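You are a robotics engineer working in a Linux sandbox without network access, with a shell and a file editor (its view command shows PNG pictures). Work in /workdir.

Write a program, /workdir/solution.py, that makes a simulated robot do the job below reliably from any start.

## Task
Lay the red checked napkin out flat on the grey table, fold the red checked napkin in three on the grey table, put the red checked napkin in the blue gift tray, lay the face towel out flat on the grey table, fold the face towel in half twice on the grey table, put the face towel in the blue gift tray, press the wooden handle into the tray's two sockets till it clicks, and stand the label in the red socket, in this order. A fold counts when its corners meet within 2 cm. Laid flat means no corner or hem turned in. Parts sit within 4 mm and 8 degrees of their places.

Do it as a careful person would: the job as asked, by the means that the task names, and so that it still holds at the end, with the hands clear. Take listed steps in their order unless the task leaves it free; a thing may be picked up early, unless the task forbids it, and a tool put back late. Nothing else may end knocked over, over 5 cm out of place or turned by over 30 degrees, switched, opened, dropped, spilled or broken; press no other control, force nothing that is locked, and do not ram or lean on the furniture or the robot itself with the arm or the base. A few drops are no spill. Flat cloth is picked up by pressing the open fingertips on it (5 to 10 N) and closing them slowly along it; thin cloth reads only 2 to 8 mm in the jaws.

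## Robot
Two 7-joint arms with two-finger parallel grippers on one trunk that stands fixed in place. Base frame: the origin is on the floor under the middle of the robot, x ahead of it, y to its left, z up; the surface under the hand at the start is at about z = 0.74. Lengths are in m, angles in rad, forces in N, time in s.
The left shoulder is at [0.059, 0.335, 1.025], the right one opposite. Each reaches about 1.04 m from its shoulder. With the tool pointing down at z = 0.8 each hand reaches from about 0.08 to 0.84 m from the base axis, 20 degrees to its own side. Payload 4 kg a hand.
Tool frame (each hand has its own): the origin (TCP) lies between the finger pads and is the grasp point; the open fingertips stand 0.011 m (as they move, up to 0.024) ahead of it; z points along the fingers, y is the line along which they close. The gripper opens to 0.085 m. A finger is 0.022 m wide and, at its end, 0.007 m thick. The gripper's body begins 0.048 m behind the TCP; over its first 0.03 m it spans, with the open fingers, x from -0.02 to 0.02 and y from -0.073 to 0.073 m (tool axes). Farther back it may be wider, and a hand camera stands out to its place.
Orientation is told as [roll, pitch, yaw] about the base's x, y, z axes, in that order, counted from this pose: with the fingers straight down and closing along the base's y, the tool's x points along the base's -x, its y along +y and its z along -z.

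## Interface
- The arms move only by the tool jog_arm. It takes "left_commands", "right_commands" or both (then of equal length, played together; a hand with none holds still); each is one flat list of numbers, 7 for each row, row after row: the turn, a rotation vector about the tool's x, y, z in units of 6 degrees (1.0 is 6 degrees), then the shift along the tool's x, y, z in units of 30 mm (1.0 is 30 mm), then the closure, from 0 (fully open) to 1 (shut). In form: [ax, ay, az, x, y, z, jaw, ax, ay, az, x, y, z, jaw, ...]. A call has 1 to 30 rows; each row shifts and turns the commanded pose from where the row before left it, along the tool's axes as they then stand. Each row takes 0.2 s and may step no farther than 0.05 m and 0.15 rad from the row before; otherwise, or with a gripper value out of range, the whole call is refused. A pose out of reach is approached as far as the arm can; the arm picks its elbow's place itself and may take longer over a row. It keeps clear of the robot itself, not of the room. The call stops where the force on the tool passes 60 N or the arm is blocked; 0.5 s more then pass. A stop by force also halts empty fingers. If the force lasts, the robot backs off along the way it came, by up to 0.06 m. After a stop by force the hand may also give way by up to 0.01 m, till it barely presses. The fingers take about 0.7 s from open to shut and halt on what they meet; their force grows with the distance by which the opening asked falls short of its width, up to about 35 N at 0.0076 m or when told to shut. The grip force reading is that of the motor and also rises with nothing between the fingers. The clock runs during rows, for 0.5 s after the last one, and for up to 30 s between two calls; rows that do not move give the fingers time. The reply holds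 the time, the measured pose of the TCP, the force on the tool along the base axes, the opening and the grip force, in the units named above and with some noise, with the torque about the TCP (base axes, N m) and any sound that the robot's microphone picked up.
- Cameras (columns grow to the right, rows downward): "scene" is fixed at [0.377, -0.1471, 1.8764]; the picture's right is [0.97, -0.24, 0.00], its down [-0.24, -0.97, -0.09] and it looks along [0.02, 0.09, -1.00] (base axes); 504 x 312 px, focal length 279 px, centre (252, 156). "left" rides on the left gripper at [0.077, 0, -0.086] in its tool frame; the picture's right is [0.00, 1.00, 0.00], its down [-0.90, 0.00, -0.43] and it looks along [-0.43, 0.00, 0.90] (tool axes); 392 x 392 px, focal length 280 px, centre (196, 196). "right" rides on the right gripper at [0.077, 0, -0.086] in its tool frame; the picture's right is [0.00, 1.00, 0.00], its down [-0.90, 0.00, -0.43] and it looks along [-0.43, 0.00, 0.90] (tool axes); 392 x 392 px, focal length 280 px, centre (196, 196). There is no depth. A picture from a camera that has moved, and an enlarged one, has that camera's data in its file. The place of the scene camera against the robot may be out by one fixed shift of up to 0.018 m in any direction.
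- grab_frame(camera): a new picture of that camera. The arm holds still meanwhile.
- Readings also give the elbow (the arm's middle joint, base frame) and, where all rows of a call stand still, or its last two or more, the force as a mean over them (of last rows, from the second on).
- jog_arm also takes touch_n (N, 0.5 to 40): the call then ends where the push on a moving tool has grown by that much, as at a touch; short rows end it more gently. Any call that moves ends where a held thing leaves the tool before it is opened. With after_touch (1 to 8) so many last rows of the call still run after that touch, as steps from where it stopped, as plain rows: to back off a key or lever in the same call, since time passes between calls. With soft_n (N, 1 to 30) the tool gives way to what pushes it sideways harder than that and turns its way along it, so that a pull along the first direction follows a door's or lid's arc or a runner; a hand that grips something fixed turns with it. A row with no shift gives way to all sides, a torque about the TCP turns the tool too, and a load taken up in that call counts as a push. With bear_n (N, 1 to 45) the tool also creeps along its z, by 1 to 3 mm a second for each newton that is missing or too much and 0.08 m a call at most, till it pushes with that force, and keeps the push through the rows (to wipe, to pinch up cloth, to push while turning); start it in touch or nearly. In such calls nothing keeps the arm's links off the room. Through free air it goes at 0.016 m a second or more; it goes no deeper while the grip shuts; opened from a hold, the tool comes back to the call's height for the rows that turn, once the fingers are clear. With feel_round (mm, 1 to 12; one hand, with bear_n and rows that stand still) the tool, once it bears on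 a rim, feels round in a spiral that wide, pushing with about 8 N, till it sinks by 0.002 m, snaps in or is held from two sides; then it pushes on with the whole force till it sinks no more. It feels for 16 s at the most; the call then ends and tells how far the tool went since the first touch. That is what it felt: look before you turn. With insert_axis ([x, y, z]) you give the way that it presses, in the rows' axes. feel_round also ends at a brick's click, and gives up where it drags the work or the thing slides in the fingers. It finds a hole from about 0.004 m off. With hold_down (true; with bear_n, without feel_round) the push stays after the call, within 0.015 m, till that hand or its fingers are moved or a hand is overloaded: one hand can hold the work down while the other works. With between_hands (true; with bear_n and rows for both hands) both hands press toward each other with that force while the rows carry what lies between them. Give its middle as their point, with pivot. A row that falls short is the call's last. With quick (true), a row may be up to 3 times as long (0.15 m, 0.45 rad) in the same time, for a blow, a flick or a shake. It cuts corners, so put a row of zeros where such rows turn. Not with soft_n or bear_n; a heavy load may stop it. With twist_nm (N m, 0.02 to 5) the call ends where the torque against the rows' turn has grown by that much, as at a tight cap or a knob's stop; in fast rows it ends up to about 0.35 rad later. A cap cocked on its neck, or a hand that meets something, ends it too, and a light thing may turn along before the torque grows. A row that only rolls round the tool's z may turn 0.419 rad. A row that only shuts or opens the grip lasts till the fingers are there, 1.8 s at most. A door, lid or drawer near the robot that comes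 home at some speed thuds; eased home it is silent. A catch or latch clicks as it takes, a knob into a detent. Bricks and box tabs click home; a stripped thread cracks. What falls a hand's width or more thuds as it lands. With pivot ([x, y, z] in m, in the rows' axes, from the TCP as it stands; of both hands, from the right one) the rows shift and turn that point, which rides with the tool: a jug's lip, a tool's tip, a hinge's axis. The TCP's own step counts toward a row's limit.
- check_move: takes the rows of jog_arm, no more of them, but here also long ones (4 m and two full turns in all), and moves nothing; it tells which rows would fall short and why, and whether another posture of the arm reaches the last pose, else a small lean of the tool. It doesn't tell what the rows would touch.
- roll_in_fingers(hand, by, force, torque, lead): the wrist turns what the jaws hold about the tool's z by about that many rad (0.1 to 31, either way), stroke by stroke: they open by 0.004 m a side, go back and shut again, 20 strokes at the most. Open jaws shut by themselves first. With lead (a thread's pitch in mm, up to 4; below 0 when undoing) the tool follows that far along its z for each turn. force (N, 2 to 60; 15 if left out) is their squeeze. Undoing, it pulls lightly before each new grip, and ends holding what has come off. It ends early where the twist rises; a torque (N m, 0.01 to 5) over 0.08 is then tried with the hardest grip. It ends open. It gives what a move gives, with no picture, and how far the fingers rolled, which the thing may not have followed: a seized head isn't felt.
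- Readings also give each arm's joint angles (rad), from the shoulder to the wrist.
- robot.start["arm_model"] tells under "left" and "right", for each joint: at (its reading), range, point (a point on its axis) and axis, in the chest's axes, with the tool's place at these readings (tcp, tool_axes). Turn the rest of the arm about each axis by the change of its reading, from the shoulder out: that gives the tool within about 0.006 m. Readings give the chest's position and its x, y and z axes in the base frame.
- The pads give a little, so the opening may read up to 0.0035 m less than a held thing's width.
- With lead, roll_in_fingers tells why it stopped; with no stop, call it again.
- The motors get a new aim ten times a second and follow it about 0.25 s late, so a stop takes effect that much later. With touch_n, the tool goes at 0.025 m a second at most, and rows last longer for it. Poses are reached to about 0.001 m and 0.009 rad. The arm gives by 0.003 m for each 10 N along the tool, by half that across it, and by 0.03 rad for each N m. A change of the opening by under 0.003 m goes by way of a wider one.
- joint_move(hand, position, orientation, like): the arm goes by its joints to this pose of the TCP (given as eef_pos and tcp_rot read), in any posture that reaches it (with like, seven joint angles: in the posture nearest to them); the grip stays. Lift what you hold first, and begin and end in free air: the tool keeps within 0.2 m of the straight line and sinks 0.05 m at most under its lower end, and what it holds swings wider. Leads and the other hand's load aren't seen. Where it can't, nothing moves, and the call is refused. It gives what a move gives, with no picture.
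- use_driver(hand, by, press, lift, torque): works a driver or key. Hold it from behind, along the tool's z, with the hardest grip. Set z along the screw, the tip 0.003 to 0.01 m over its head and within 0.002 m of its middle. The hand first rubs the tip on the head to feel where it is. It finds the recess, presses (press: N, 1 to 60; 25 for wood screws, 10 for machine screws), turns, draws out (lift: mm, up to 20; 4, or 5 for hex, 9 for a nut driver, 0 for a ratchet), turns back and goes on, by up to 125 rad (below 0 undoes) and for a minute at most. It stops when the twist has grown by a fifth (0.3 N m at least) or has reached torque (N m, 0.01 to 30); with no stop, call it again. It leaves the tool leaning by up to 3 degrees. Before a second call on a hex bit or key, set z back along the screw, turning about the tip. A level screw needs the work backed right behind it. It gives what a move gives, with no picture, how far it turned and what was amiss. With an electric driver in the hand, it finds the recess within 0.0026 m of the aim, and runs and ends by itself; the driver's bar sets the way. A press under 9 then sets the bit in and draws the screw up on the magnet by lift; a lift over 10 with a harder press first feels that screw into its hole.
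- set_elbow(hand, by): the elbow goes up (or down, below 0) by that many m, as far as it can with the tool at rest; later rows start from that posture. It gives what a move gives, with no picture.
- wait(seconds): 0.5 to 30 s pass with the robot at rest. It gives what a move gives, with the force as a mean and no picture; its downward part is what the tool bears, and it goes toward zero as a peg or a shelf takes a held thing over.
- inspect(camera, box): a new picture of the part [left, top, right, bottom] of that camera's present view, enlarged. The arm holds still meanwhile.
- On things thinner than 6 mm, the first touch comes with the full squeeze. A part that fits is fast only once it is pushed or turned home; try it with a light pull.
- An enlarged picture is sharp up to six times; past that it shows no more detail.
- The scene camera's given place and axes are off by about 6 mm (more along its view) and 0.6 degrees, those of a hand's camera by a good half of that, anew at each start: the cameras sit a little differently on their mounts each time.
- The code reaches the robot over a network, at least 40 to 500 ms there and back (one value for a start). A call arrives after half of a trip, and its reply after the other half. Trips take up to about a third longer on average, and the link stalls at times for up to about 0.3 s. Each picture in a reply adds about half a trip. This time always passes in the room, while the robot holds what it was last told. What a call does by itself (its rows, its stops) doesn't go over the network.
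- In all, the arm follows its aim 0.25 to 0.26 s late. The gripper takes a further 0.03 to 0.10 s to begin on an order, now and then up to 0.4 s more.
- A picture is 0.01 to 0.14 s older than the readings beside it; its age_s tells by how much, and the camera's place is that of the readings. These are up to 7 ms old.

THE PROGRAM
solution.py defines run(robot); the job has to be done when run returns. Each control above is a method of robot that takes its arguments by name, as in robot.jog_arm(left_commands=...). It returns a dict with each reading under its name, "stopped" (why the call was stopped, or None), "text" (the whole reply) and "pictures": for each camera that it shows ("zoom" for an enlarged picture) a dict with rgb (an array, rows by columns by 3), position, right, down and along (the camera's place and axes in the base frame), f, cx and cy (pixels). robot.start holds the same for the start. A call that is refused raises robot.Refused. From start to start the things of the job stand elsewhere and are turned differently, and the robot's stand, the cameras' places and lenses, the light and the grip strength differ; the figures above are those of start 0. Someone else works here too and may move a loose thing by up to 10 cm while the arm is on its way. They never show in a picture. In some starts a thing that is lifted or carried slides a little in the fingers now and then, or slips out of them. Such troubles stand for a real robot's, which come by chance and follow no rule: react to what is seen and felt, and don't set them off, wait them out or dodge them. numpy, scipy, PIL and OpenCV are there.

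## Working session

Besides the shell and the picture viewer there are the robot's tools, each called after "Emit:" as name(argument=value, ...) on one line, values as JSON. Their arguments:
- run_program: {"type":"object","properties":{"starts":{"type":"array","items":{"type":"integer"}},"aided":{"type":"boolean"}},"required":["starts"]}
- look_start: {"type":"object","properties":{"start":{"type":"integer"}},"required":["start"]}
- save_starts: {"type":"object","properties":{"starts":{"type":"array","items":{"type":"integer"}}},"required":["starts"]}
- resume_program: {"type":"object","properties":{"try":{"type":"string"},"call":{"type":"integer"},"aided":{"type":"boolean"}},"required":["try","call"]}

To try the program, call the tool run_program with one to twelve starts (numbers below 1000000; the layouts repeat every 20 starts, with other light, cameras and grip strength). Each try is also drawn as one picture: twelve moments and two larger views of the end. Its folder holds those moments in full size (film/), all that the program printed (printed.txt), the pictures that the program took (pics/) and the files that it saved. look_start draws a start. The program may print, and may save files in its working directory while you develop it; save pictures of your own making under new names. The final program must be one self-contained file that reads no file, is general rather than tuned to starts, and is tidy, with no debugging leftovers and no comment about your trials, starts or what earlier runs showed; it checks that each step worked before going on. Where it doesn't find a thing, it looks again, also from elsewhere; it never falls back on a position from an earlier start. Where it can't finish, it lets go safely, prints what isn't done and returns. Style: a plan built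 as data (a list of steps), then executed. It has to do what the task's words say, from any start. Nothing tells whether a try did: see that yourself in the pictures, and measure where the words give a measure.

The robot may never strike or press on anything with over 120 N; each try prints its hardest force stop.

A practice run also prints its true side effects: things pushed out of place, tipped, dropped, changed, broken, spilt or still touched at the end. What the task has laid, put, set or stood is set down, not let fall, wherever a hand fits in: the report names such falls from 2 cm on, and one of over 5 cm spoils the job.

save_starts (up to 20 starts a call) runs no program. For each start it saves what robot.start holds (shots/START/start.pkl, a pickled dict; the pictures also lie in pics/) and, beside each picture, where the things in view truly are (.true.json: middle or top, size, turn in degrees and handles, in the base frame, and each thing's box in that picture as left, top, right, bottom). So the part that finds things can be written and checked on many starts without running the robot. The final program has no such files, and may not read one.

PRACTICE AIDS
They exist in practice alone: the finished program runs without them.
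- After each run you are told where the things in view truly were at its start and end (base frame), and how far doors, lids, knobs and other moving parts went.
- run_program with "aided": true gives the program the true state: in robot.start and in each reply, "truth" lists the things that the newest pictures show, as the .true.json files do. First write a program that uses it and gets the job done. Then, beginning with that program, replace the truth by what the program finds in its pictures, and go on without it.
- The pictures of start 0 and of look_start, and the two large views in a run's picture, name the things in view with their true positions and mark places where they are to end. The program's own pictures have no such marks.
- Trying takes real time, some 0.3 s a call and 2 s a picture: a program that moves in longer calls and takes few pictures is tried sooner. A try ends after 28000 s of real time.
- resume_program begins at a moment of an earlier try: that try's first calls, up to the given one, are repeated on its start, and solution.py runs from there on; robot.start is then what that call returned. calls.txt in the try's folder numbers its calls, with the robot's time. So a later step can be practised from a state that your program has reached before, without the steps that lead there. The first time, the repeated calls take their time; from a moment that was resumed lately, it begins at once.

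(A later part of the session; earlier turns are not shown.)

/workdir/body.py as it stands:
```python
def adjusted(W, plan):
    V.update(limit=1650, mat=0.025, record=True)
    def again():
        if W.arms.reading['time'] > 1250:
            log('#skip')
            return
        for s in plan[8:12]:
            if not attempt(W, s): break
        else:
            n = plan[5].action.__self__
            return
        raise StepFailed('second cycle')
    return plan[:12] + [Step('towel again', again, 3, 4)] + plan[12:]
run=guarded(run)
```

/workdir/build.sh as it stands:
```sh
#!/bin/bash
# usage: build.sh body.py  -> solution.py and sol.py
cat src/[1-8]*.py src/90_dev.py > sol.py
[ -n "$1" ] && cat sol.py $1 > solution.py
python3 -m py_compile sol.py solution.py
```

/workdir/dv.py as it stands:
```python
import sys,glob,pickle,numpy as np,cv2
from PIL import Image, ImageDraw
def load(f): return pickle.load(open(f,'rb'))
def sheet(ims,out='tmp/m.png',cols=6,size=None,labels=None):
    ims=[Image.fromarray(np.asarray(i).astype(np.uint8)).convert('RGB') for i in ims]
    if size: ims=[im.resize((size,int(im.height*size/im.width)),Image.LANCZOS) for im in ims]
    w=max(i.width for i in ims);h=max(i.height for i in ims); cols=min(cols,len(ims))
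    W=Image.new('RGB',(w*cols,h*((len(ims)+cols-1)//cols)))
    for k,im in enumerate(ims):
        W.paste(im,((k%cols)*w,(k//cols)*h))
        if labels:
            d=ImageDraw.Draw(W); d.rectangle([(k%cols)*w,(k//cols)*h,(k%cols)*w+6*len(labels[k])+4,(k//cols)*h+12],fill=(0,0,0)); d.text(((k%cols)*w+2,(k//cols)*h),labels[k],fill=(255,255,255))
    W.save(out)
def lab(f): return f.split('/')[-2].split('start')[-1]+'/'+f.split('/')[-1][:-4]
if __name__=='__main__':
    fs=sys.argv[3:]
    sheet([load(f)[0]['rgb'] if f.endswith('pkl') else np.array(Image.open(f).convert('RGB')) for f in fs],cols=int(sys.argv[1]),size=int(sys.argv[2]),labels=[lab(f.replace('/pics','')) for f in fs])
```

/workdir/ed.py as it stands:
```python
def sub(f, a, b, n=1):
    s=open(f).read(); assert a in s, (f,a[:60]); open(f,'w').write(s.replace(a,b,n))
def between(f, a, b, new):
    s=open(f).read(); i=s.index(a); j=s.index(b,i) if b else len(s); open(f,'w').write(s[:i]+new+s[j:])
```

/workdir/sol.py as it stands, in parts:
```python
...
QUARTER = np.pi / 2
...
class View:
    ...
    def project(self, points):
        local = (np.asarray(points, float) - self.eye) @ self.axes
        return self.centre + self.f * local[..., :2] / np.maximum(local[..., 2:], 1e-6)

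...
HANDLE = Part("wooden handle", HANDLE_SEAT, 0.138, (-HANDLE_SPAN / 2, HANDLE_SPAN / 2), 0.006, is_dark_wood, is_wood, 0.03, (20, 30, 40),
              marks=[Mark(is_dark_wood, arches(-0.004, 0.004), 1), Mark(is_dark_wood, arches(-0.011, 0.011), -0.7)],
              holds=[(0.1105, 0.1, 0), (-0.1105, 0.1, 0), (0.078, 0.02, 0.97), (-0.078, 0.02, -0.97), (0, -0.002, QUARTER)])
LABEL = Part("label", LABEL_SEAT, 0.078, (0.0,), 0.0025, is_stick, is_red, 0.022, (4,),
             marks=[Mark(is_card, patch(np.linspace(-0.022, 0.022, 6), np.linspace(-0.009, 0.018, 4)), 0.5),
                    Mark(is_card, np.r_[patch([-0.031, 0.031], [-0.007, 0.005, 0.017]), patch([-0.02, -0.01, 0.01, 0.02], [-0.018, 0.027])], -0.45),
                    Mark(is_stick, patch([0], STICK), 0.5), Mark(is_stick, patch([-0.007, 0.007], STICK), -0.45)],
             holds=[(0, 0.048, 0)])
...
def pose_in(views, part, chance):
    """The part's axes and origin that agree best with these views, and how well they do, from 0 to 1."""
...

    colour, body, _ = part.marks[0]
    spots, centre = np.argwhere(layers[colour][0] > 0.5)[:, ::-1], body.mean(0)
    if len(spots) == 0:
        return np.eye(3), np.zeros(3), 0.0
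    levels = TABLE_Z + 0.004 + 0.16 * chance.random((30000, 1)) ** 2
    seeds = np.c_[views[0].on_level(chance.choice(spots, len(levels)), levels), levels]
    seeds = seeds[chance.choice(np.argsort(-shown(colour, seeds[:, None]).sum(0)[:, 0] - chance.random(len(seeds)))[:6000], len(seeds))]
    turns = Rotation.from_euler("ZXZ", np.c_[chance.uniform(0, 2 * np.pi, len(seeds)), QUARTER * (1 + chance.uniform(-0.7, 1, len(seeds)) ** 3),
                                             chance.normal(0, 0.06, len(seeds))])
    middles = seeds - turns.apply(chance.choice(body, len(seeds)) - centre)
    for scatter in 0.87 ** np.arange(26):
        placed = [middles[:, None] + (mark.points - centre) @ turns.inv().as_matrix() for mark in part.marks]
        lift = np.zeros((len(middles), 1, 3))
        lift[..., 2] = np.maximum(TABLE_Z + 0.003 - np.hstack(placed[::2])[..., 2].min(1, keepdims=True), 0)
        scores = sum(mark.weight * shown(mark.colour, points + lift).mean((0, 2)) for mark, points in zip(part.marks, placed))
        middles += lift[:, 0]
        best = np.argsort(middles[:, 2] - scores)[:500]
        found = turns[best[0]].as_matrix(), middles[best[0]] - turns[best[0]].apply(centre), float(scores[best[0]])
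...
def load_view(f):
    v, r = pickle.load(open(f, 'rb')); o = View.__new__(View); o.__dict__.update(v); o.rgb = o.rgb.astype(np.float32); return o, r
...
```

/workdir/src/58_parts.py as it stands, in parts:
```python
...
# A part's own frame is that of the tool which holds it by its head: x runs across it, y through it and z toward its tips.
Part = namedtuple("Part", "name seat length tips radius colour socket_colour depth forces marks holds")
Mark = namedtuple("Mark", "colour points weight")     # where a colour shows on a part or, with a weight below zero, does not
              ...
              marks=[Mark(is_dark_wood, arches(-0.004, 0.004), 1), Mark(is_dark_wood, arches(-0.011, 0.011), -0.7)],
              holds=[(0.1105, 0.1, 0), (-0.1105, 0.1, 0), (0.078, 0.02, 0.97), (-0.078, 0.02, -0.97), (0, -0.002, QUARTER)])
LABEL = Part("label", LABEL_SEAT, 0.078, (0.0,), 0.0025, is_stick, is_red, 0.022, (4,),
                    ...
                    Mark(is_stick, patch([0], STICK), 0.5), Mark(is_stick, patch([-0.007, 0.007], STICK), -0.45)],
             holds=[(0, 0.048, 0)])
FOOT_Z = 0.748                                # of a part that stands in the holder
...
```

```bash
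cd /workdir; for k in 1 2 5 6 7 8 9; do echo "=== $k"; grep -E "#drop|#pose|#hold|#failed|#heard|STOP|gauge|pinched|seen in|#ung" runs/031_start$k/log.txt | awk '/#pose/{n++; if(n>5) next} !/#pose/{if(!/nowhere/)n=0} {print}' | cut -c1-190 | head -48; done
```

```text
=== 1
  139 #drop [0.4604, -0.102, 0.956, -1.5712, 0.0, 0.0]
  140 #failed the wooden handle slipped out of the fingers
  181 #pose 26 0.5367 [0.4591, -0.1145, 0.877] down [0.0084, -0.0, -1.0] normal [-0.9999, 0.0112, -0.0084]
  201 #pose 29 0.5972 [0.4569, -0.1145, 0.877] down [0.0182, -0.0002, -0.9998] normal [0.9998, -0.0077, 0.0182]
  201 #hold right [0.4569, -0.1145, 0.877, -1.5785, -0.0001, 0.0182] None None 0.5909 2
  266 gauge [[-109.3686, 0.916, 136.4342], [112.8793, 1.0772, 134.4968]] [[0.0049, -0.0033, -1.0], [-0.0014, -0.004, -1.0]]
  287 #heard ['heard: snap']
  345 gauge [[2.5535, -0.211, 77.0152]] [[0.0402, 0.0093, -0.9991]]
  355 #heard ['heard: thud']
  357 #heard ['heard: thud, thud, thud']
  357 #drop [0.316, -0.1189, 0.9154, -1.5707, 0.0402, 0.0093]
  359 #failed the label slipped out of the fingers
  396 #pose 51 0.2321 [0.5082, -0.2831, 0.7469] down [0.4399, -0.8955, 0.0675] normal [0.0883, 0.1179, 0.9891]
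  417 #pose 54 0.2611 [0.6595, -0.2675, 0.752] down [-0.9848, 0.0454, 0.1674] normal [0.1728, 0.3383, 0.925]
  442 #pose 57 0.2712 [0.5773, 0.2485, 0.7486] down [0.4755, 0.8705, 0.1266] normal [-0.2387, -0.0109, 0.971]
  465 #pose 60 0.2339 [0.6637, -0.2598, 0.7438] down [-0.9964, -0.084, 0.0076] normal [0.0103, -0.0309, 0.9995]
  485 #pose 63 0.207 [0.9517, -0.3521, 0.745] down [0.9757, 0.0293, 0.2172] normal [-0.2171, -0.0082, 0.9761]
  535 #failed the label is nowhere to be seen
  720 #failed the label is nowhere to be seen
  873 #failed the label is nowhere to be seen
 1007 #failed the label is nowhere to be seen
 1152 #failed the label is nowhere to be seen
 1283 #failed the label is nowhere to be seen
=== 2
  158 gauge [[-111.7475, 0.9434, 139.6757], [109.6825, 0.9141, 139.8401]] [[0.0118, -0.0016, -0.9999], [-0.0135, 0.0154, -0.9998]]
  168 #heard ['heard: thud']
  170 #drop [0.4998, -0.1595, 0.977, -1.5697, 0.0007, -0.0066]
  171 #failed the wooden handle slipped out of the fingers
  205 #pose 29 0.7112 [0.6307, -0.1602, 0.7721] down [-0.9795, 0.0157, -0.2006] normal [-0.2008, -0.0091, 0.9796]
  224 #pose 32 0.9499 [0.6295, -0.1603, 0.776] down [-0.9708, 0.0158, -0.2394] normal [-0.2395, -0.0047, 0.9709]
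  224 #hold left [0.5289, -0.0483, 0.7734, 3.1253, 0.2418, -0.0086] [0.1105, -0.021, 0.1] [0.5605, -0.0597, 0.8437, 1.5708, 0.7908, 0.0] 0.2085 17
  260 pinched left t 150.6 p [0.529, -0.047, 0.768, 3.124, 0.237, -0.009] err [-1.1, 1.5, -1.4, -1.3, -4.8, -0.4] F [-0.1, -0.6, 0.9] open 0.0138 q [0.7, 0.9, -0.0, 1.5, 0.3, 0.6, -1.0]  
  328 gauge [[-111.5518, 0.7005, 138.485], [110.3055, 0.5625, 138.1467]] [[0.01, 0.0015, -0.9999], [-0.0075, 0.0102, -0.9999]]
  350 #heard ['heard: snap']
  424 gauge [[0.8134, 0.8129, 81.0823]] [[-0.0373, -0.002, -0.9993]]
  435 #heard ['heard: thud, thud, thud']
  437 #heard ['heard: thud, thud, thud, thud']
  437 #drop [0.3152, -0.3019, 0.9163, -1.5718, -0.0373, -0.002]
  438 #failed the label slipped out of the fingers
  476 #pose 55 0.2604 [0.5034, -0.2831, 0.7504] down [0.4436, -0.4859, 0.7531] normal [-0.539, 0.5266, 0.6573]
  498 #pose 58 0.2838 [0.649, 0.1317, 0.7571] down [0.9508, -0.2476, -0.1863] normal [0.0304, -0.5238, 0.8513]
  527 #pose 61 0.2607 [0.5806, 0.2535, 0.7471] down [0.4072, 0.9134, -0.0028] normal [-0.1677, 0.0778, 0.9828]
  555 #pose 64 0.2353 [0.6651, -0.2581, 0.746] down [-0.9984, -0.0416, -0.039] normal [-0.0344, -0.1057, 0.9938]
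  577 #pose 67 0.2201 [0.9482, -0.3569, 0.7488] down [0.753, 0.1394, 0.6431] normal [-0.6322, -0.1179, 0.7658]
  642 #failed the label is nowhere to be seen
  819 #failed the label is nowhere to be seen
  963 #failed the label is nowhere to be seen
 1088 #failed the label is nowhere to be seen
 1211 #failed the label is nowhere to be seen
=== 5
  176 gauge [[-109.6568, 1.2175, 138.2537], [112.3743, 1.0211, 137.253]] [[0.0115, -0.0018, -0.9999], [0.0034, 0.0006, -1.0]]
  193 #drop [0.4997, -0.4163, 0.9471, -1.5744, -0.0045, -0.0081]
  195 #failed the wooden handle slipped out of the fingers
  231 #pose 29 0.5406 [0.5008, -0.4155, 0.8979] down [-0.0247, -0.0009, -0.9997] normal [-0.9997, -0.0, 0.0247]
  252 #pose 32 0.5488 [0.4978, -0.415, 0.8976] down [0.0486, -0.0034, -0.9988] normal [0.9988, -0.0032, 0.0487]
  252 #hold right [0.4978, -0.415, 0.8976, -1.5741, -0.0033, 0.0487] None None 0.6213 2
  521 #failed the gift tray is nowhere to be seen
  582 #pose 79 0.603 [0.5053, -0.4476, 0.9211] down [-0.0281, 0.0375, -0.9989] normal [-0.9996, 0.0055, 0.0283]
  610 #pose 82 0.5745 [0.5063, -0.4519, 0.9214] down [-0.0448, 0.0739, -0.9963] normal [-0.999, 0.0048, 0.0453]
  610 #hold right [0.5063, -0.4519, 0.9214, -1.5789, 0.0737, -0.0454] None None 0.7654 2
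  821 #failed the gift tray is nowhere to be seen
  950 #failed the gift tray is nowhere to be seen
 1063 #failed the gift tray is nowhere to be seen
 1179 #failed the gift tray is nowhere to be seen
 1290 #failed the gift tray is nowhere to be seen
 1356 #failed the holder is nowhere to be seen
=== 6
  135 #drop [0.5242, -0.1153, 0.956, -1.5724, 0.0, 0.0]
  136 #failed the wooden handle slipped out of the fingers
  177 #pose 24 0.6995 [0.3777, -0.1137, 0.7431] down [1.0, -0.0023, 0.0015] normal [-0.0015, -0.0004, 1.0]
  195 #pose 27 0.985 [0.378, -0.1133, 0.743] down [1.0, -0.0052, 0.0033] normal [-0.0033, -0.0001, 1.0]
  195 #hold left [0.4785, -0.0033, 0.7644, -0.0052, -0.0033, 0.0001] [-0.1105, -0.021, 0.1] [0.3395, -0.0607, 0.8437, 1.5708, 0.7908, 0.0] -0.1872 18
  228 pinched left t 131.8 p [0.478, -0.002, 0.765, -0.003, -0.005, 0.006] err [0.1, 0.3, 0.2, 2.0, -1.0, 0.0] F [0.5, 0.6, 0.6] open 0.014 q [0.3, 1.0, -0.7, 1.5, 0.8, 0.9, 1.9]  
  299 gauge [[-107.8149, 1.0455, 137.2226], [113.8213, 1.3146, 134.645]] [[0.0002, -0.0029, -1.0], [-0.0003, -0.001, -1.0]]
  342 #heard ['heard: snap']
  398 #drop [0.44, -0.096, 0.8637, -1.5708, 0.0, 0.0]
  399 #failed the label slipped out of the fingers
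  434 #pose 48 0.2799 [0.6169, 0.1308, 0.7515] down [-0.9998, -0.0193, -0.0019] normal [0.0056, -0.3825, 0.9239]
  453 #pose 51 0.2711 [0.6606, -0.2624, 0.7557] down [-0.9981, 0.0019, 0.0617] normal [0.054, 0.5095, 0.8588]
  476 #pose 54 0.2497 [0.5819, 0.3091, 0.744] down [0.9163, 0.3992, 0.032] normal [-0.0241, -0.0248, 0.9994]
  500 #pose 57 0.3091 [0.5018, -0.2802, 0.7552] down [0.0008, -0.3097, 0.9508] normal [0.1102, 0.9451, 0.3077]
  526 #pose 60 0.2955 [0.4946, -0.273, 0.7476] down [0.0684, -0.963, 0.2608] normal [0.0136, 0.2623, 0.9649]
  616 #failed the label is nowhere to be seen
  768 #failed the label is nowhere to be seen
  899 #failed the label is nowhere to be seen
 1020 #failed the label is nowhere to be seen
 1135 #failed the label is nowhere to be seen
 1254 #failed the label is nowhere to be seen
=== 7
  136 #drop [0.609, -0.1356, 0.9175, -1.5742, 0.0, 0.0]
  138 #failed the wooden handle slipped out of the fingers
  177 #pose 25 0.536 [0.6111, -0.133, 0.879] down [-0.0399, -0.0187, -0.999] normal [-0.9992, -0.0013, 0.0399]
  200 #pose 28 0.5943 [0.6063, -0.1379, 0.88] down [-0.0014, 0.0265, -0.9996] normal [1.0, 0.0005, -0.0013]
  200 #hold right [0.6063, -0.1379, 0.88, -4.7119, -0.0265, 0.0013] None None 0.7559 2
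  286 gauge [[-111.7447, -0.1348, 135.9472], [109.3661, -0.2293, 129.259]] [[-0.0228, 0.0017, -0.9997], [-0.0188, -0.0072, -0.9998]]
  357 #heard ['heard: snap']
  407 #drop [0.6069, 0.0236, 0.8575, -1.5708, 0.0, 0.0]
  431 gauge [[0.7745, -0.8864, 107.7435]] [[0.0857, 0.0069, -0.9963]]
  467 seen in 1.2 (np.float64(0.00018235417431506417), np.float64(0.028739297875316795))
=== 8
  135 #drop [0.44, -0.0954, 0.922, -1.5708, 0.0, 0.0]
  138 #failed the wooden handle slipped out of the fingers
  174 #pose 24 0.5453 [0.437, -0.0961, 0.877] down [0.0079, 0.0, -1.0] normal [0.9999, 0.0071, 0.0079]
  197 #pose 27 0.613 [0.4393, -0.0963, 0.877] down [-0.0227, -0.0, -0.9997] normal [0.9997, 0.0052, -0.0227]
  197 #hold right [0.4393, -0.0963, 0.877, -4.7072, -0.0001, 0.0227] None None 0.7519 2
  275 gauge [[-110.7562, -0.2467, 135.0237], [110.2701, -0.505, 134.0856]] [[0.0048, -0.0009, -1.0], [0.0012, -0.002, -1.0]]
  296 #heard ['heard: snap']
  357 gauge [[0.3055, -1.1151, 79.086]] [[-0.0749, 0.0102, -0.9971]]
  368 #heard ['heard: thud']
  370 #heard ['heard: thud, thud, thud, thud']
  370 #drop [0.3161, -0.3727, 0.9173, -1.5779, -0.0749, 0.0102]
  371 #failed the label slipped out of the fingers
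  410 #pose 49 0.2414 [0.5149, -0.2831, 0.7501] down [-0.6372, -0.3749, 0.6734] normal [0.5466, 0.3962, 0.7378]
  430 #pose 52 0.2795 [0.6611, -0.2624, 0.7568] down [-0.9987, 0.0081, 0.0512] normal [0.046, 0.5914, 0.8051]
  457 #pose 55 0.2615 [0.5809, 0.247, 0.7484] down [0.2516, 0.9582, 0.1364] normal [-0.2184, -0.0811, 0.9725]
  484 #pose 58 0.2404 [0.6629, -0.2582, 0.7462] down [-0.9985, -0.0513, -0.0215] normal [-0.0147, -0.1284, 0.9916]
  506 #pose 61 0.1946 [0.9498, -0.3453, 0.7494] down [0.7044, -0.0281, 0.7093] normal [-0.7086, 0.0311, 0.7049]
  574 #failed the label is nowhere to be seen
  729 #failed the label is nowhere to be seen
  868 #failed the label is nowhere to be seen
  983 #failed the label is nowhere to be seen
 1102 #failed the label is nowhere to be seen
 1219 #failed the label is nowhere to be seen
=== 9
  152 gauge [[-106.5758, -1.0428, 139.5429], [114.864, -1.0494, 137.9832]] [[0.0071, -0.0002, -1.0], [-0.0007, -0.0069, -1.0]]
  165 #drop [0.5003, -0.2241, 0.9763, -1.5697, -0.007, 0.0075]
  167 #failed the wooden handle slipped out of the fingers
  202 #pose 28 0.5595 [0.5026, -0.2534, 0.8774] down [0.0019, -0.0034, -1.0] normal [-1.0, 0.0023, -0.002]
  224 #pose 31 0.6282 [0.5051, -0.2515, 0.8788] down [-0.0264, -0.0165, -0.9995] normal [-0.9996, 0.0053, 0.0264]
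  225 #hold right [0.5051, -0.2515, 0.8788, -4.7173, 0.0166, 0.0264] None None 0.7608 2
  301 gauge [[-109.8249, -0.9331, 136.9281], [111.4145, -0.7341, 136.922]] [[0.0079, 0.002, -1.0], [0.0051, -0.0009, -1.0]]
  356 #heard ['heard: snap']
  410 #drop [0.5466, -0.0195, 0.896, -1.567, 0.0, 0.0]
  411 #failed the label slipped out of the fingers
  447 #pose 51 0.6384 [0.447, 0.026, 0.7431] down [0.4827, -0.8758, -0.0016] normal [0.0036, 0.0001, 1.0]
  470 #pose 54 0.8121 [0.4471, 0.0325, 0.7438] down [0.4324, -0.9016, -0.0104] normal [0.0039, -0.0097, 0.9999]
  470 #hold left [0.4679, -0.0109, 0.7643, 2.018, -0.0104, -0.0007] [0.0, -0.021, 0.048] [0.45, -0.097, 0.8806, 4.7124, -0.7908, 0.0] 0.1113 3
  499 pinched left t 283.4 p [0.467, -0.01, 0.765, 2.011, -0.007, -0.003] err [1.2, 0.4, 0.4, 2.0, 0.0, 1.0] F [0.7, 0.8, 0.1] open 0.0047 q [0.7, 0.9, -0.1, 1.5, 0.1, 0.8, 0.4]  
  585 gauge [[1.3561, -0.6099, 81.4967]] [[-0.0024, 0.0019, -1.0]]
  622 seen in 1.2 (np.float64(0.0034698388837973077), np.float64(0.002141814731017247))
```

```bash
cd /workdir; sed -n '/gauge \[\[4.34/,/does not go home/p' runs/031_start0/log.txt | cut -c1-200; sed -n '/ 200 gripped/,/ 252 /p' runs/031_start0/log.txt | cut -c1-200; cat lv.py fv.py; cat src/47_things.py
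```

```text
  979 gauge [[4.3404, 0.6097, 85.0301]] [[0.0041, -0.0009, -1.0]]
  988 miss [-0.1152, 0.1219, 9.5927] -0.0012
  989 depth -0.0095 [-0.6, -0.6, 0.4]
  991 miss [-0.0152, 1.7219, 9.2927] -0.0012
  994 depth 0.0166 [-0.5, -0.2, -0.1]
  997 pressed 4 0.0166 [0.0, -0.1, 3.8]
  999 #failed the label does not go home
  200 gripped right t 125.4 p [0.579, -0.128, 0.88, -4.721, -0.002, 0.021] err [-1.1, -0.6, 2.8, -2.4, -1.9, -3.1] F [0.5, 0.8, 0.0] open 0.0067 q [0.1, 0.8, -0.5, 1.3, 0.4, 1.2, -2.2]  
  206 lifted right t 128.8 p [0.578, -0.126, 0.981, -4.721, -0.002, 0.021] err [-1.7, 0.8, 4.1, -2.4, -1.9, -3.1] F [-0.3, 0.1, -0.7] open 0.0067 q [0.1, 0.7, -0.5, 1.1, 0.3, 1.4, -2.2]  
  206 drift right [-1.6739, 0.8191, 4.1306, -2.4314, -1.9267, -3.113]
  221 block [0.5005, -0.4157] 179.9752 0.3529 0.1955
  221 cmp gift tray [0.5005, -0.4157] no truth
  221 drift right [3.017, -0.3394, -2.4, -0.2037, 0.0, -4.0]
  228 socket 438 112 [0.4999, -0.5264] [0.5001, -0.5263] [0.5005, -0.5262]
  242 #failed the socket for the wooden handle is not to be seen
  252 #step 149 press the wooden handle into the tray's sockets
import sys,pickle,numpy as np
from dv import sheet
run,cols,size=sys.argv[1],int(sys.argv[2]),int(sys.argv[3]); ims=[];labs=[]
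for a in sys.argv[4:]:
    k,ns=a.split(':')
    for n in ns.split(','):
        ims.append(pickle.load(open(f'runs/{run}_start{k}/v{int(n):03d}.pkl','rb'))[0]['rgb']); labs.append(f'{k}/{n}')
sheet(ims,cols=cols,size=size,labels=labs)
# usage: fv.py RUN COLS SIZE k:t0:t1 ...  (views by robot time)
import sys,pickle,glob
from dv import sheet
run,cols,size=sys.argv[1],int(sys.argv[2]),int(sys.argv[3]); ims=[];labs=[]
for a in sys.argv[4:]:
    k,t0,t1=a.split(':')
    for f in sorted(glob.glob(f'runs/{run}_start{k}/v*.pkl')):
        v,r=pickle.load(open(f,'rb'))
        if float(t0)<=r['time']<=float(t1): ims.append(v['rgb']); labs.append(f"{k}/{f[-7:-4]} t{r['time']:.0f}")
sheet(ims,cols=cols,size=size,labels=labs)


# ------------------------------------------------- finding and sliding things

HOLDER_SIZE = (0.313, 0.049, 0.764)            # length, width, height of the top
TRAY_SIZE = (0.356, 0.2, 0.797)
MAT_SIZE = (0.19, 0.19, 0.743)
TRAY_FLOOR, SOCKET_TOP, HANDLE_TOP, CADDY_TOP = 0.743, 0.792, 0.892, 0.85
HANDLE_SPAN = 0.221                           # between its legs, and between the wooden sockets
RED_SOCKET = -0.185                           # from the tray's middle, along it
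HANDLE_SEAT, LABEL_SEAT = 0.024, -0.135       # from the holder's middle, along it
LANE_OFFSET = 0.29                            # from the tray's middle to that of the free table beside it
HOLDER_AWAY, HOLDER_AT_HAND = 0.765, 0.61     # x at which the holder leaves room for a cloth, and at which it is in easy reach


def is_wood(red, yellow):
    return (red > 0.06) & (yellow > 0.17) & (yellow < 0.66) & (red > 0.3 * yellow)


def is_dark_wood(red, yellow):
    return (red > 0.23) & (yellow > 0.18) & (red > 0.6 * yellow) & (red < 1.6 * yellow)


def is_stick(red, yellow):
    return (red > 0.04) & (yellow > 0.2)


def is_card(red, yellow):
    return (red > 0) & (red < 0.12) & (yellow > 0.05) & (yellow < 0.24)


def is_red(red, yellow):
    return (red > 0.4) & (yellow < 0.25)


def hull_of(mask):
    hull = np.zeros(mask.shape, np.uint8)
    if mask.any():
        cv2.fillConvexPoly(hull, cv2.convexHull(cv2.findNonZero(mask.astype(np.uint8))), 1)
    return hull > 0


def holder_mask(m):
    return largest(opened(closed(m.seen & is_wood(m.red, m.yellow), 0.004), 0.013))


def tray_mask(m):
    blue = opened(m.over_table & (m.yellow < -0.12) & (m.red < -0.04) & (m.light > -1.8), 0.001)
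    return hull_of(blue & largest(grown(blue, 0.016), blue))


def caddy_mask(m):
    green = opened(m.seen & (m.red < -0.25) & (m.yellow > 0.05), 0.003)
    yellow = opened(m.seen & (m.yellow > 0.42) & (m.red > -0.05), 0.002)
    weave = green & grown(yellow & ~grown(opened(yellow, 0.018), 0.02), 0.02)
    return hull_of(weave & largest(grown(weave, 0.012), weave))


def block_of(outline, top):
    """The box of this height that shows as this outline. A side that faces the camera shows its foot."""
    edges, eye = sorted(outline.edges(), key=lambda e: -e.length), outline.map.view.eye
    away = [(eye[:2] - e.middle) @ e.inward for e in edges]
    middles = [e.middle + (a < 0) * (e.middle - eye[:2]) * (top - TABLE_Z) / (eye[2] - top) for e, a in zip(edges, away)]
    frame = Block(outline.middle, bearing(edges[np.argmin(away[:2])].way), 0, 0, top)
    sides, ends = frame.local(middles[:2])[:, 1], frame.local(middles[2:])[:, 0]
    log('block', frame.at(ends.mean(), sides.mean()), np.degrees(frame.angle), np.ptp(ends), np.ptp(sides))
    return Block(frame.at(ends.mean(), sides.mean()), frame.angle, np.ptp(ends), np.ptp(sides), top)


def mat_in(m, colour):
    """The square that holds the most of this colour and the least of the bare table, or None."""
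    weave = closed(colour & largest(grown(colour, 0.01), colour), 0.015)
    if weave.sum() * CELL ** 2 < 0.001:
        return None
    bare = m.seen & ~weave & opened((np.abs(m.red) < 0.05) & (np.abs(m.yellow) < 0.05), 0.008)
    evidence, centre = weave * np.float32(1) - bare, np.argwhere(weave).mean(0)
    fits, side = [], int(MAT_SIZE[0] / CELL / 2)
    for angle in np.radians(np.arange(-45, 45, 2)):
        axes = np.array([heading(angle), heading(angle + QUARTER)]) * 2
        cells = (centre + np.moveaxis(np.mgrid[-100:101, -100:101], 0, -1) @ axes).astype(np.float32)
        score = cv2.blur(cv2.remap(evidence, cells[..., 1], cells[..., 0], cv2.INTER_LINEAR), (side, side), borderType=cv2.BORDER_CONSTANT)
        fits.append((score.max(), angle, m.place(cells[score > score.max() - 0.002].mean(0))))
    _, angle, middle = max(fits, key=lambda fit: fit[0])
    return Block(middle, angle, *MAT_SIZE)


class Things:
    """Finds the tray, the holder, the caddy and the mats, and slides loose things over the table."""

    def __init__(self, worker):
        self.worker, self.arms = worker, worker.arms
        self.tray = self.holder = self.holder_home = None
        self.mat_homes = []
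        self.loaded = True                    # whether the handle stands in the holder

    def find(self, name, mask, size, last, turn=0.0):
        """Yields the thing's box and the map that shows it, for as long as there is another place to look from."""
        for _ in range(2):
            for outline in self.worker.sightings(mask, size[2], last and last.middle, turn):
                block = block_of(outline, size[2])
                if abs(block.length - size[0]) < 0.015 and -0.016 < block.width - size[1] < 0.028:
                    yield Block(block.at(0, min(0.0, size[1] - block.width) / 2), block.angle, *size), outline.map
        raise StepFailed("the %s is nowhere to be seen" % name)

    def find_tray(self):
        """The tray, with its red socket at the back of its length."""
        for tray, m in self.find("gift tray", tray_mask, TRAY_SIZE, self.tray, QUARTER):
            red = tray.local(m.place(np.argwhere(is_red(m.red, m.yellow) & m.seen)))
            counts = [(np.linalg.norm(red - [end * RED_SOCKET, 0], axis=1) < 0.012).sum() for end in (1, -1)]
            if max(counts) > 60 or self.tray:
                tray.angle = nearest_turn(tray.angle, self.tray.angle, np.pi) if self.tray else nearest_turn(tray.angle + np.pi * np.argmax(counts), 0)
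                break
        self.tray, blocks = tray, self.worker.blocks
        for side in (1, -1):
            blocks["tray side", side] = Block(tray.at(0, side * (tray.width / 2 - 0.005)), tray.angle, tray.length, 0.01, tray.top)
            blocks["tray end", side] = Block(tray.at(side * (tray.length / 2 - 0.005)), tray.angle, 0.01, tray.width, tray.top)
            blocks["socket", side] = Block(tray.at(0, side * HANDLE_SPAN / 2), tray.angle, 0.02, 0.026, SOCKET_TOP)
        blocks["red socket"] = Block(tray.at(RED_SOCKET), tray.angle, 0.016, 0.016, SOCKET_TOP)
        compare(self, 'gift tray', tray)
        return tray

    def find_holder(self):
        """The holder; its length points from the label's place toward the handle's."""
        for holder, m in self.find("holder", holder_mask, HOLDER_SIZE, self.holder):
            if self.holder:
                holder.angle = nearest_turn(holder.angle, self.holder.angle, np.pi)
                break
            band = holder.local(m.place(np.argwhere(opened(m.seen & is_dark_wood(m.red, m.yellow), 0.002))))
            legs = [(np.linalg.norm(band - [end * (HANDLE_SEAT + HANDLE_SPAN / 2), 0], axis=1) < 0.012).sum() for end in (1, -1)]
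            if np.ptp(legs) > 40:
                holder.angle = nearest_turn(holder.angle + np.pi * np.argmax(legs), 0)
                break
        self.holder = self.worker.blocks["holder"] = holder
        self.worker.blocks["handle"] = Block(holder.middle, holder.angle, holder.length, 0.02, HANDLE_TOP if self.loaded else holder.top)
        compare(self, 'trimmings holder', holder)
        return holder

    def find_caddy(self):
        """Notes the caddy, if there is one, as something to keep clear of."""
        for outline in self.worker.sightings(caddy_mask, CADDY_TOP, LOOKOUTS[4]):
            caddy = block_of(outline, CADDY_TOP)
            self.worker.blocks["caddy"] = Block(caddy.middle, caddy.angle, caddy.length + 0.025, caddy.width + 0.02, CADDY_TOP)
            compare(self, 'woven caddy', self.worker.blocks["caddy"])
            return

    def find_mats(self):
        """The green and the blue mat; None for one that is hidden."""
        self.worker.go({"left": self.worker.over("left", LOOKOUTS[1], 1.14)}, self.worker.spare_fingers())
        m = Map(self.worker.picture("left"), MAT_SIZE[2], (TABLE_X[0] - 0.02, 0.8), (self.worker.lane, TABLE_Y[1]))
        mats = [mat_in(m, colour) for colour in mat_colours(m)]
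        for mat in mats: compare(self, 'woven table mat', mat)
        return mats

    def survey(self):
        self.worker.lane = self.find_tray().middle[1] + LANE_OFFSET
        self.find_caddy()
        self.mat_homes = self.find_mats()

    def slide_holder(self, holder, middle, angle):
        """Slides the holder over the table: by the legs of the handle while that stands in it, else by its body."""
        def carried(p, share):
            frame = Block(holder.middle + (middle - holder.middle) * share, holder.angle + (angle - holder.angle) * share, *HOLDER_SIZE)
            return pose(frame.at(*holder.local(p[:2])), p[2], p[3] + frame.angle - holder.angle, p[4])

        arms, yaw = self.arms, nearest_turn(holder.angle, -QUARTER, np.pi)
        if self.loaded:
            legs = [holder.at(HANDLE_SEAT) + heading(yaw) * HANDLE_SPAN / 2 * -SIDE[h] for h in HANDS]
            poses, gap = {h: pose(leg, holder.top + 0.031, yaw + QUARTER, -0.78) for h, leg in zip(HANDS, legs)}, 0.028
        else:
            poses, gap = {"right": fingertips_at(holder.middle, TABLE_Z + 0.005, yaw, opening=holder.width)}, FULL_OPENING
        gaps = {h: gap for h in poses}
        if self.worker.go({h: [drawn_back(p, 0.22), drawn_back(p, 0.04)] for h, p in poses.items()}, gaps):
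            arms.move(poses, speed=0.025, touch_n=4)
            if all(arms.arrived(h, p) for h, p in poses.items()):
                arms.hold({h: 0 for h in poses}, 4); state(arms, 'gripped', list(poses))
                if all(arms.opening(h) > 0.008 for h in poses):
                    self.holder_home = self.holder_home or holder
                    arms.move({h: [carried(p, share) for share in (0.33, 0.67, 1)] for h, p in poses.items()}, speed=0.06, spin=0.2)
                    state(arms, 'slid', list(poses))
                arms.hold(gaps, 3)
        arms.move({h: [drawn_back(arms.aim[h], 0.05), shifted(drawn_back(arms.aim[h], 0.1), dz=0.1)] for h in poses}, speed=0.12)

    def bring_holder(self, middle, angle):
        """Slides the holder to this place, until it is seen there."""
        for _ in range(5):
            holder = self.find_holder()
            angle = nearest_turn(angle, holder.angle, np.pi)
            if np.linalg.norm(holder.middle - middle) < 0.012 and abs(holder.angle - angle) < 0.08:
                return
            self.worker.relax(HANDS)
            self.slide_holder(holder, middle, angle)
            self.holder = Block(middle, angle, *HOLDER_SIZE)
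        raise StepFailed("the holder does not slide to where it should")

    def holder_to(self, x):
        self.bring_holder(np.array([x, self.worker.lane + 0.015]), QUARTER)

    def holder_back(self):
        if self.holder_home:
            self.bring_holder(self.holder_home.middle, self.holder_home.angle)

    def slide_mat(self, mat, middle, angle):
        """Presses the open fingertips on the mat and draws it to this place."""
        arms, hand = self.arms, "left"
        start = fingertips_at(mat.middle, mat.top, 0.5, opening=FULL_OPENING)
        if self.worker.go({hand: [shifted(start, dz=0.2), shifted(start, dz=0.012)]}, {hand: FULL_OPENING}):
            arms.move({hand: shifted(start, dz=-0.003)}, speed=0.02, touch_n=3)
            arms.hold({hand: FULL_OPENING}, 4, bear_n=8)
            arms.move({hand: arms.aim[hand] + pose(middle - mat.middle, 0, angle - mat.angle)}, speed=0.03, spin=0.2, bear_n=8)
        arms.move({hand: shifted(arms.aim[hand], dz=0.15)})

    def mats_back(self):
        """Slides each mat that was pulled along with a cloth back to its place."""
        if not self.mat_homes:
            return
        for _ in range(4):
            strays = [(mat, place.middle, nearest_turn(place.angle, mat.angle, QUARTER))
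                      for mat, place in zip(self.find_mats(), self.mat_homes) if mat and place]
            strays = [(mat, middle, angle) for mat, middle, angle in strays if np.linalg.norm(mat.middle - middle) > V['mat'] or abs(mat.angle - angle) > 0.25]
            if not strays:
                return
            self.slide_mat(*strays[0])
        raise StepFailed("a mat does not slide back to its place")
```

```bash
cd /workdir; python3 lv.py 031 6 260 6:46,47,48 0:29,30,31,32,33,34,35 0:109,110,111 0:135,136,137 3:27,28,29 3:77,78,79 5:30,31; ls runs/031_start6/film | head -20
```

```text
00_0s.png
01_24s.png
02_63s.png
03_85s.png
04_120s.png
05_176s.png
06_222s.png
07_325s.png
08_409s.png
09_510s.png
10_715s.png
11_780s.png
```

View /workdir/tmp/m.png

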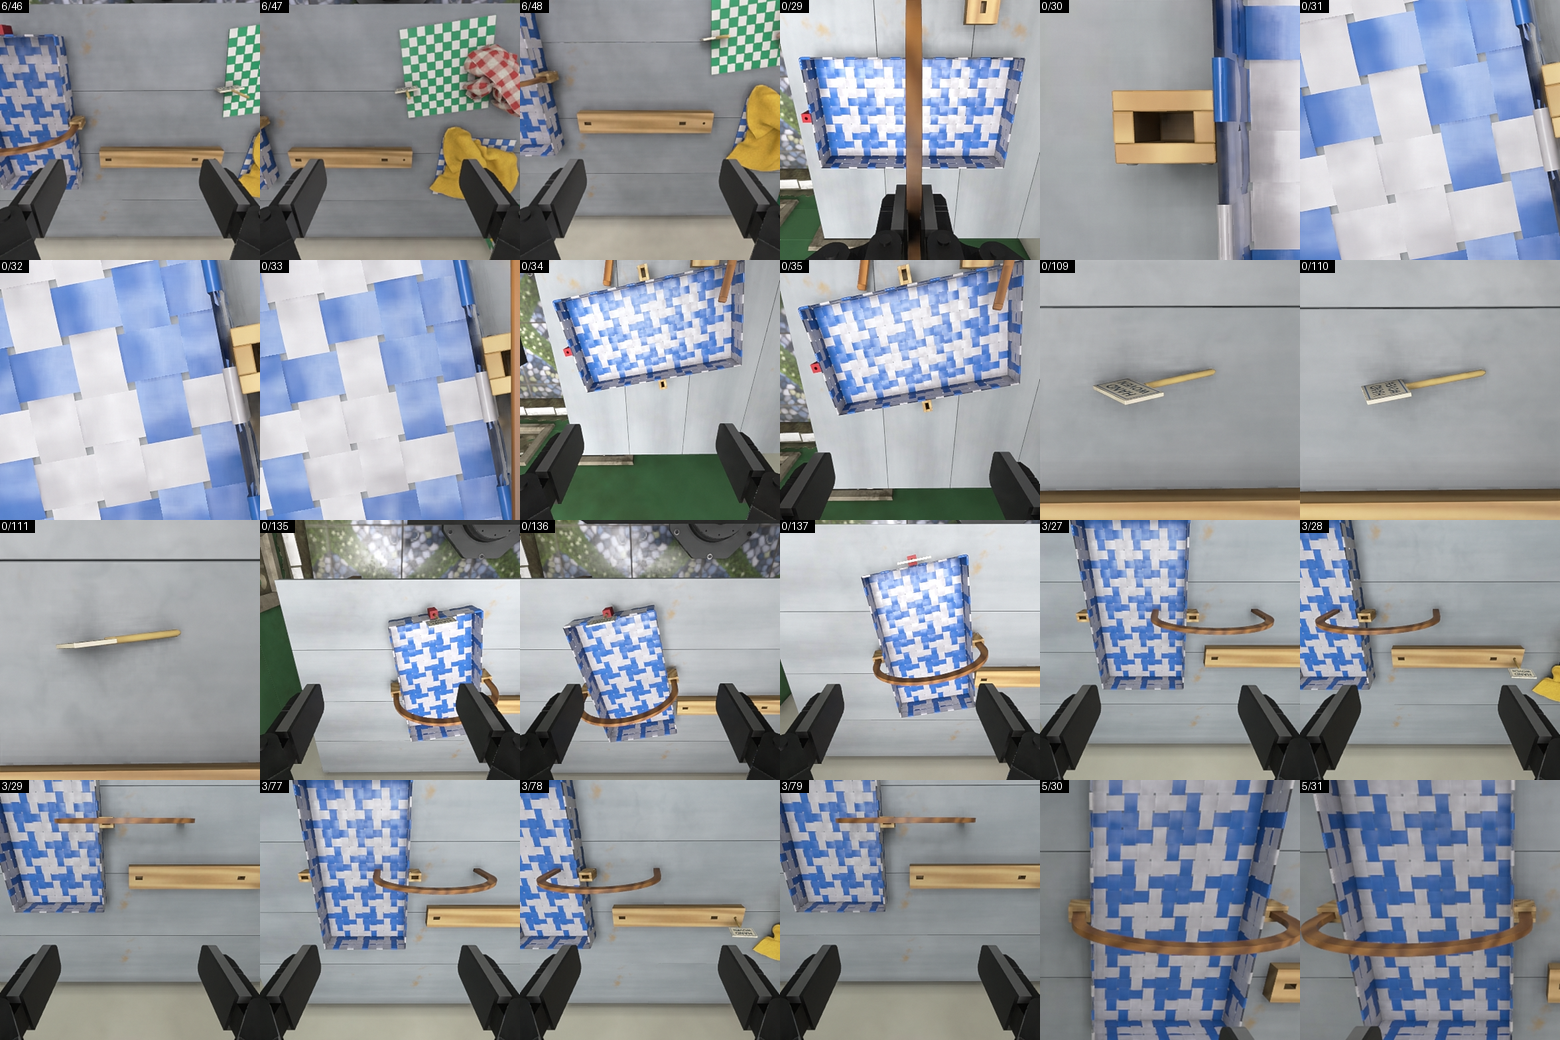

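```bash
cd /workdir; cat > t34.py <<'E'
import sys,time,numpy as np
from sol import *
cases=[('031_start6',46,LABEL),('031_start0',109,LABEL),('031_start0',106,LABEL),('031_start0',135,LABEL),('031_start3',27,HANDLE),('031_start3',52,HANDLE),('031_start3',107,LABEL),('031_start3',110,LABEL),('031_start4',55,HANDLE),('031_start4',91,LABEL),('031_start0',82,HANDLE),('031_start0',38,HANDLE),('031_start0',119,LABEL),('031_start5',27,HANDLE),
 ('031_start0',153,LABEL),('031_start0',150,LABEL),('031_start1',52,LABEL),('031_start1',55,LABEL),('031_start3',30,HANDLE)]
if len(sys.argv)>1: cases=[cases[int(i)] for i in sys.argv[1:]]
ch=np.random.default_rng(1)
for r,n,part in cases:
    views=[load_view(f'runs/{r}/v{n+i:03d}.pkl')[0] for i in range(3)]
    for rep in range(2):
        t=time.time(); a,o,s=pose_in(views,part,ch)
        print(r,n,part.name[:6],'%.2f'%s,np.round(o,3),'down',np.round(a[:,2],2),'normal',np.round(a[:,1],2),'%.1fs'%(time.time()-t),flush=True)
E
python3 - <<'E'
import pickle,numpy as np,cv2
ims=[]
from sol import *
for n in (46,47,48):
    v,_=load_view(f'runs/031_start6/v{n:03d}.pkl'); p=v.project([[0.43,0.028,0.785]])[0].astype(int)
    im=np.pad(v.rgb,((60,60),(60,60),(0,0)))[p[1]+20:p[1]+100,p[0]+20:p[0]+100]
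    ims.append(cv2.resize(im,None,fx=5,fy=5,interpolation=cv2.INTER_CUBIC))
cv2.imwrite('tmp/m.png',np.clip(np.hstack(ims),0,255).astype(np.uint8)[...,::-1])
E
```

```text
(no output)
```

View /workdir/tmp/m.png

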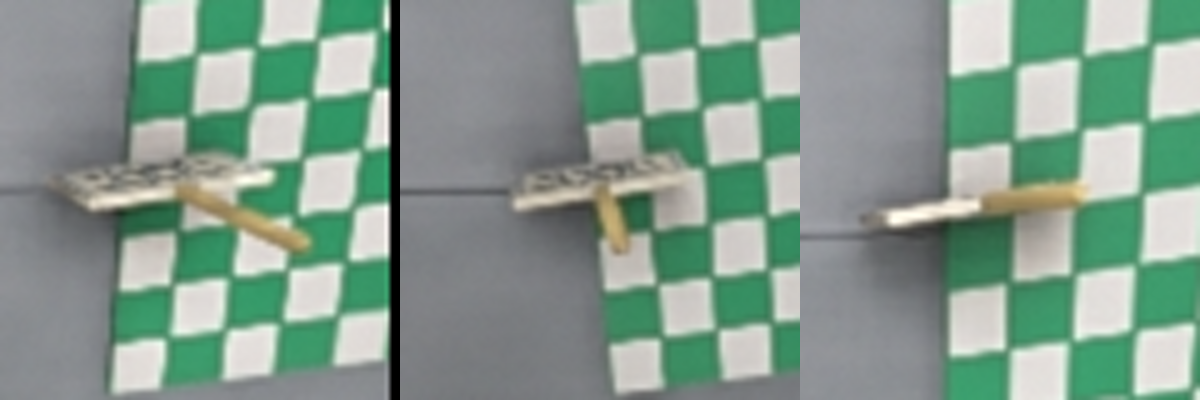

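```bash
cd /workdir; cp -r src old/src_031; python3 - <<'E'
from ed import *
f='src/58_parts.py'
between(f,"    turns = Rotation.from_euler(\"ZXZ\"","    middles = seeds -",
'''    angles = chance.uniform(0, np.pi, (len(seeds), 3)) * [2, 1, 1]
    resting = np.array(part.rests)[chance.integers(len(part.rests), size=len(seeds))] * QUARTER
    angles[:, 1:] = resting + chance.uniform(-1, 1, resting.shape) ** 5 * [QUARTER / 2, 0.3]
    turns = Rotation.from_euler("ZXZ", angles)
''')
sub(f,'depth forces marks holds")','depth forces marks rests holds")')
sub(f,"              holds=[(0.1105","              rests=[(1, 0), (1, 0), (1.3, 0), (2, 0)],\n              holds=[(0.1105")
sub(f,"             holds=[(0, 0.048, 0)])","             rests=[(1, 0), (1, 0), (1.3, 0), (2, 0), (0, 0), (1.3, 1)],\n             holds=[(0, 0.048, 0)])")
E
sed -n '/^def pose_in/,$p' src/58_parts.py; ./build.sh; time python3 t34.py
```

```text
031_start6 46 label 0.28 [0.617 0.131 0.751] down [-1.   -0.02 -0.  ] normal [ 0.01 -0.37  0.93] 3.3s
031_start6 46 label 0.28 [0.616 0.13  0.753] down [-1.   -0.01 -0.01] normal [-0.   -0.44  0.9 ] 2.8s
031_start0 109 label 0.59 [ 0.496 -0.118  0.751] down [-0.17  0.98 -0.09] normal [0.28 0.14 0.95] 3.9s
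031_start0 109 label 0.61 [ 0.496 -0.119  0.759] down [-0.17  0.97 -0.17] normal [0.58 0.24 0.77] 3.8s
031_start0 106 label 0.41 [ 0.496 -0.118  0.749] down [-0.18  0.98 -0.  ] normal [0.11 0.02 0.99] 4.4s
031_start0 106 label 0.41 [ 0.496 -0.118  0.749] down [-0.18  0.98 -0.02] normal [0.09 0.03 1.  ] 4.6s
031_start0 135 label 0.20 [ 0.246 -0.546  0.754] down [-0.55  0.38  0.74] normal [ 0.74 -0.18  0.64] 4.4s
031_start0 135 label 0.19 [ 0.243 -0.547  0.75 ] down [-0.76  0.26  0.59] normal [ 0.59 -0.1   0.8 ] 4.4s
031_start3 27 wooden 0.48 [ 0.497 -0.271  0.878] down [ 0.01  0.01 -1.  ] normal [1.   0.   0.01] 5.6s
031_start3 27 wooden 0.48 [ 0.497 -0.271  0.878] down [ 0.01  0.01 -1.  ] normal [1.   0.   0.01] 5.7s
031_start3 52 wooden 0.48 [ 0.498 -0.271  0.877] down [ 0.  0. -1.] normal [1. 0. 0.] 5.3s
031_start3 52 wooden 0.17 [ 0.518 -0.225  0.745] down [-0.11  0.99  0.05] normal [-0.03 -0.05  1.  ] 5.4s
031_start3 107 label 0.57 [ 0.636 -0.033  0.752] down [-0.13  0.93  0.34] normal [ 0.12 -0.33  0.94] 3.9s
031_start3 107 label 0.57 [ 0.637 -0.033  0.751] down [-0.14  0.92  0.35] normal [ 0.1  -0.34  0.93] 4.3s
031_start3 110 label 0.60 [ 0.636 -0.035  0.753] down [-0.17  0.89  0.44] normal [ 0.18 -0.41  0.9 ] 4.4s
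031_start3 110 label 0.60 [ 0.636 -0.035  0.754] down [-0.17  0.88  0.44] normal [ 0.18 -0.41  0.89] 4.3s
031_start4 55 wooden 0.67 [ 0.35  -0.354  0.805] down [ 0.89  0.02 -0.46] normal [0.46 0.02 0.89] 5.5s
031_start4 55 wooden 0.67 [ 0.35  -0.354  0.805] down [ 0.89  0.02 -0.45] normal [0.45 0.02 0.89] 5.3s
031_start4 91 label 0.54 [ 0.35  -0.197  0.743] down [-0.46  0.89  0.01] normal [ 0.   -0.01  1.  ] 4.0s
031_start4 91 label 0.54 [ 0.35  -0.196  0.743] down [-0.46  0.89  0.02] normal [ 0.01 -0.01  1.  ] 4.0s
031_start0 82 wooden 0.51 [ 0.312 -0.113  0.743] down [ 1.  0. -0.] normal [ 0. -0.  1.] 4.9s
031_start0 82 wooden 0.51 [ 0.312 -0.113  0.743] down [ 1.  0. -0.] normal [0. 0. 1.] 5.0s
031_start0 38 wooden 0.63 [ 0.551 -0.165  0.758] down [-0.19 -0.96  0.22] normal [-0.18  0.25  0.95] 5.4s
031_start0 38 wooden 0.63 [ 0.551 -0.165  0.758] down [-0.19 -0.96  0.22] normal [-0.18  0.26  0.95] 5.0s
031_start0 119 label 0.40 [ 0.518 -0.115  0.743] down [-0.5   0.86 -0.  ] normal [0. 0. 1.] 4.0s
031_start0 119 label 0.40 [ 0.518 -0.115  0.743] down [-0.51  0.86 -0.  ] normal [-0. -0.  1.] 4.3s
031_start5 27 wooden 0.54 [ 0.501 -0.415  0.897] down [-0.02 -0.   -1.  ] normal [-1.    0.    0.02] 5.1s
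031_start5 27 wooden 0.54 [ 0.501 -0.416  0.898] down [-0.03  0.   -1.  ] normal [-1.    0.    0.03] 5.1s
031_start0 153 label 0.49 [0.768 0.313 0.81 ] down [ 0.54 -0.07 -0.84] normal [ 0.4  -0.86  0.33] 3.6s
031_start0 153 label 0.49 [0.767 0.313 0.81 ] down [ 0.54 -0.08 -0.84] normal [ 0.42 -0.84  0.35] 3.9s
031_start0 150 label 0.30 [0.93  0.269 0.779] down [-0.7   0.68 -0.22] normal [-0.52 -0.28  0.81] 4.1s
031_start0 150 label 0.30 [0.931 0.269 0.777] down [-0.71  0.68 -0.2 ] normal [-0.54 -0.34  0.77] 4.3s
031_start1 52 label 0.26 [ 0.653 -0.272  0.746] down [-0.93  0.14  0.33] normal [ 0.33 -0.04  0.94] 4.4s
031_start1 52 label 0.30 [ 0.507 -0.272  0.752] down [-0.03 -0.46  0.89] normal [0.18 0.87 0.46] 4.6s
031_start1 55 label 0.27 [0.577 0.248 0.749] down [0.48 0.87 0.13] normal [-0.27  0.    0.96] 3.9s
031_start1 55 label 0.27 [0.577 0.249 0.749] down [0.47 0.87 0.14] normal [-0.24 -0.03  0.97] 4.2s
031_start3 30 wooden 0.20 [ 0.723 -0.004  0.745] down [ 0.02 -1.    0.06] normal [0.03 0.06 1.  ] 5.0s
031_start3 30 wooden 0.20 [ 0.723 -0.004  0.745] down [ 0.02 -1.    0.07] normal [0.04 0.07 1.  ] 4.9sTraceback (most recent call last):
  File "<stdin>", line 3, in <module>
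  File "/workdir/ed.py", line 4, in between
    s=open(f).read(); i=s.index(a); j=s.index(b,i) if b else len(s); open(f,'w').write(s[:i]+new+s[j:])
                        ~~~~~~~^^^
ValueError: substring not found

real	2m52.856s
user	2m42.126s
sys	0m16.875s
```

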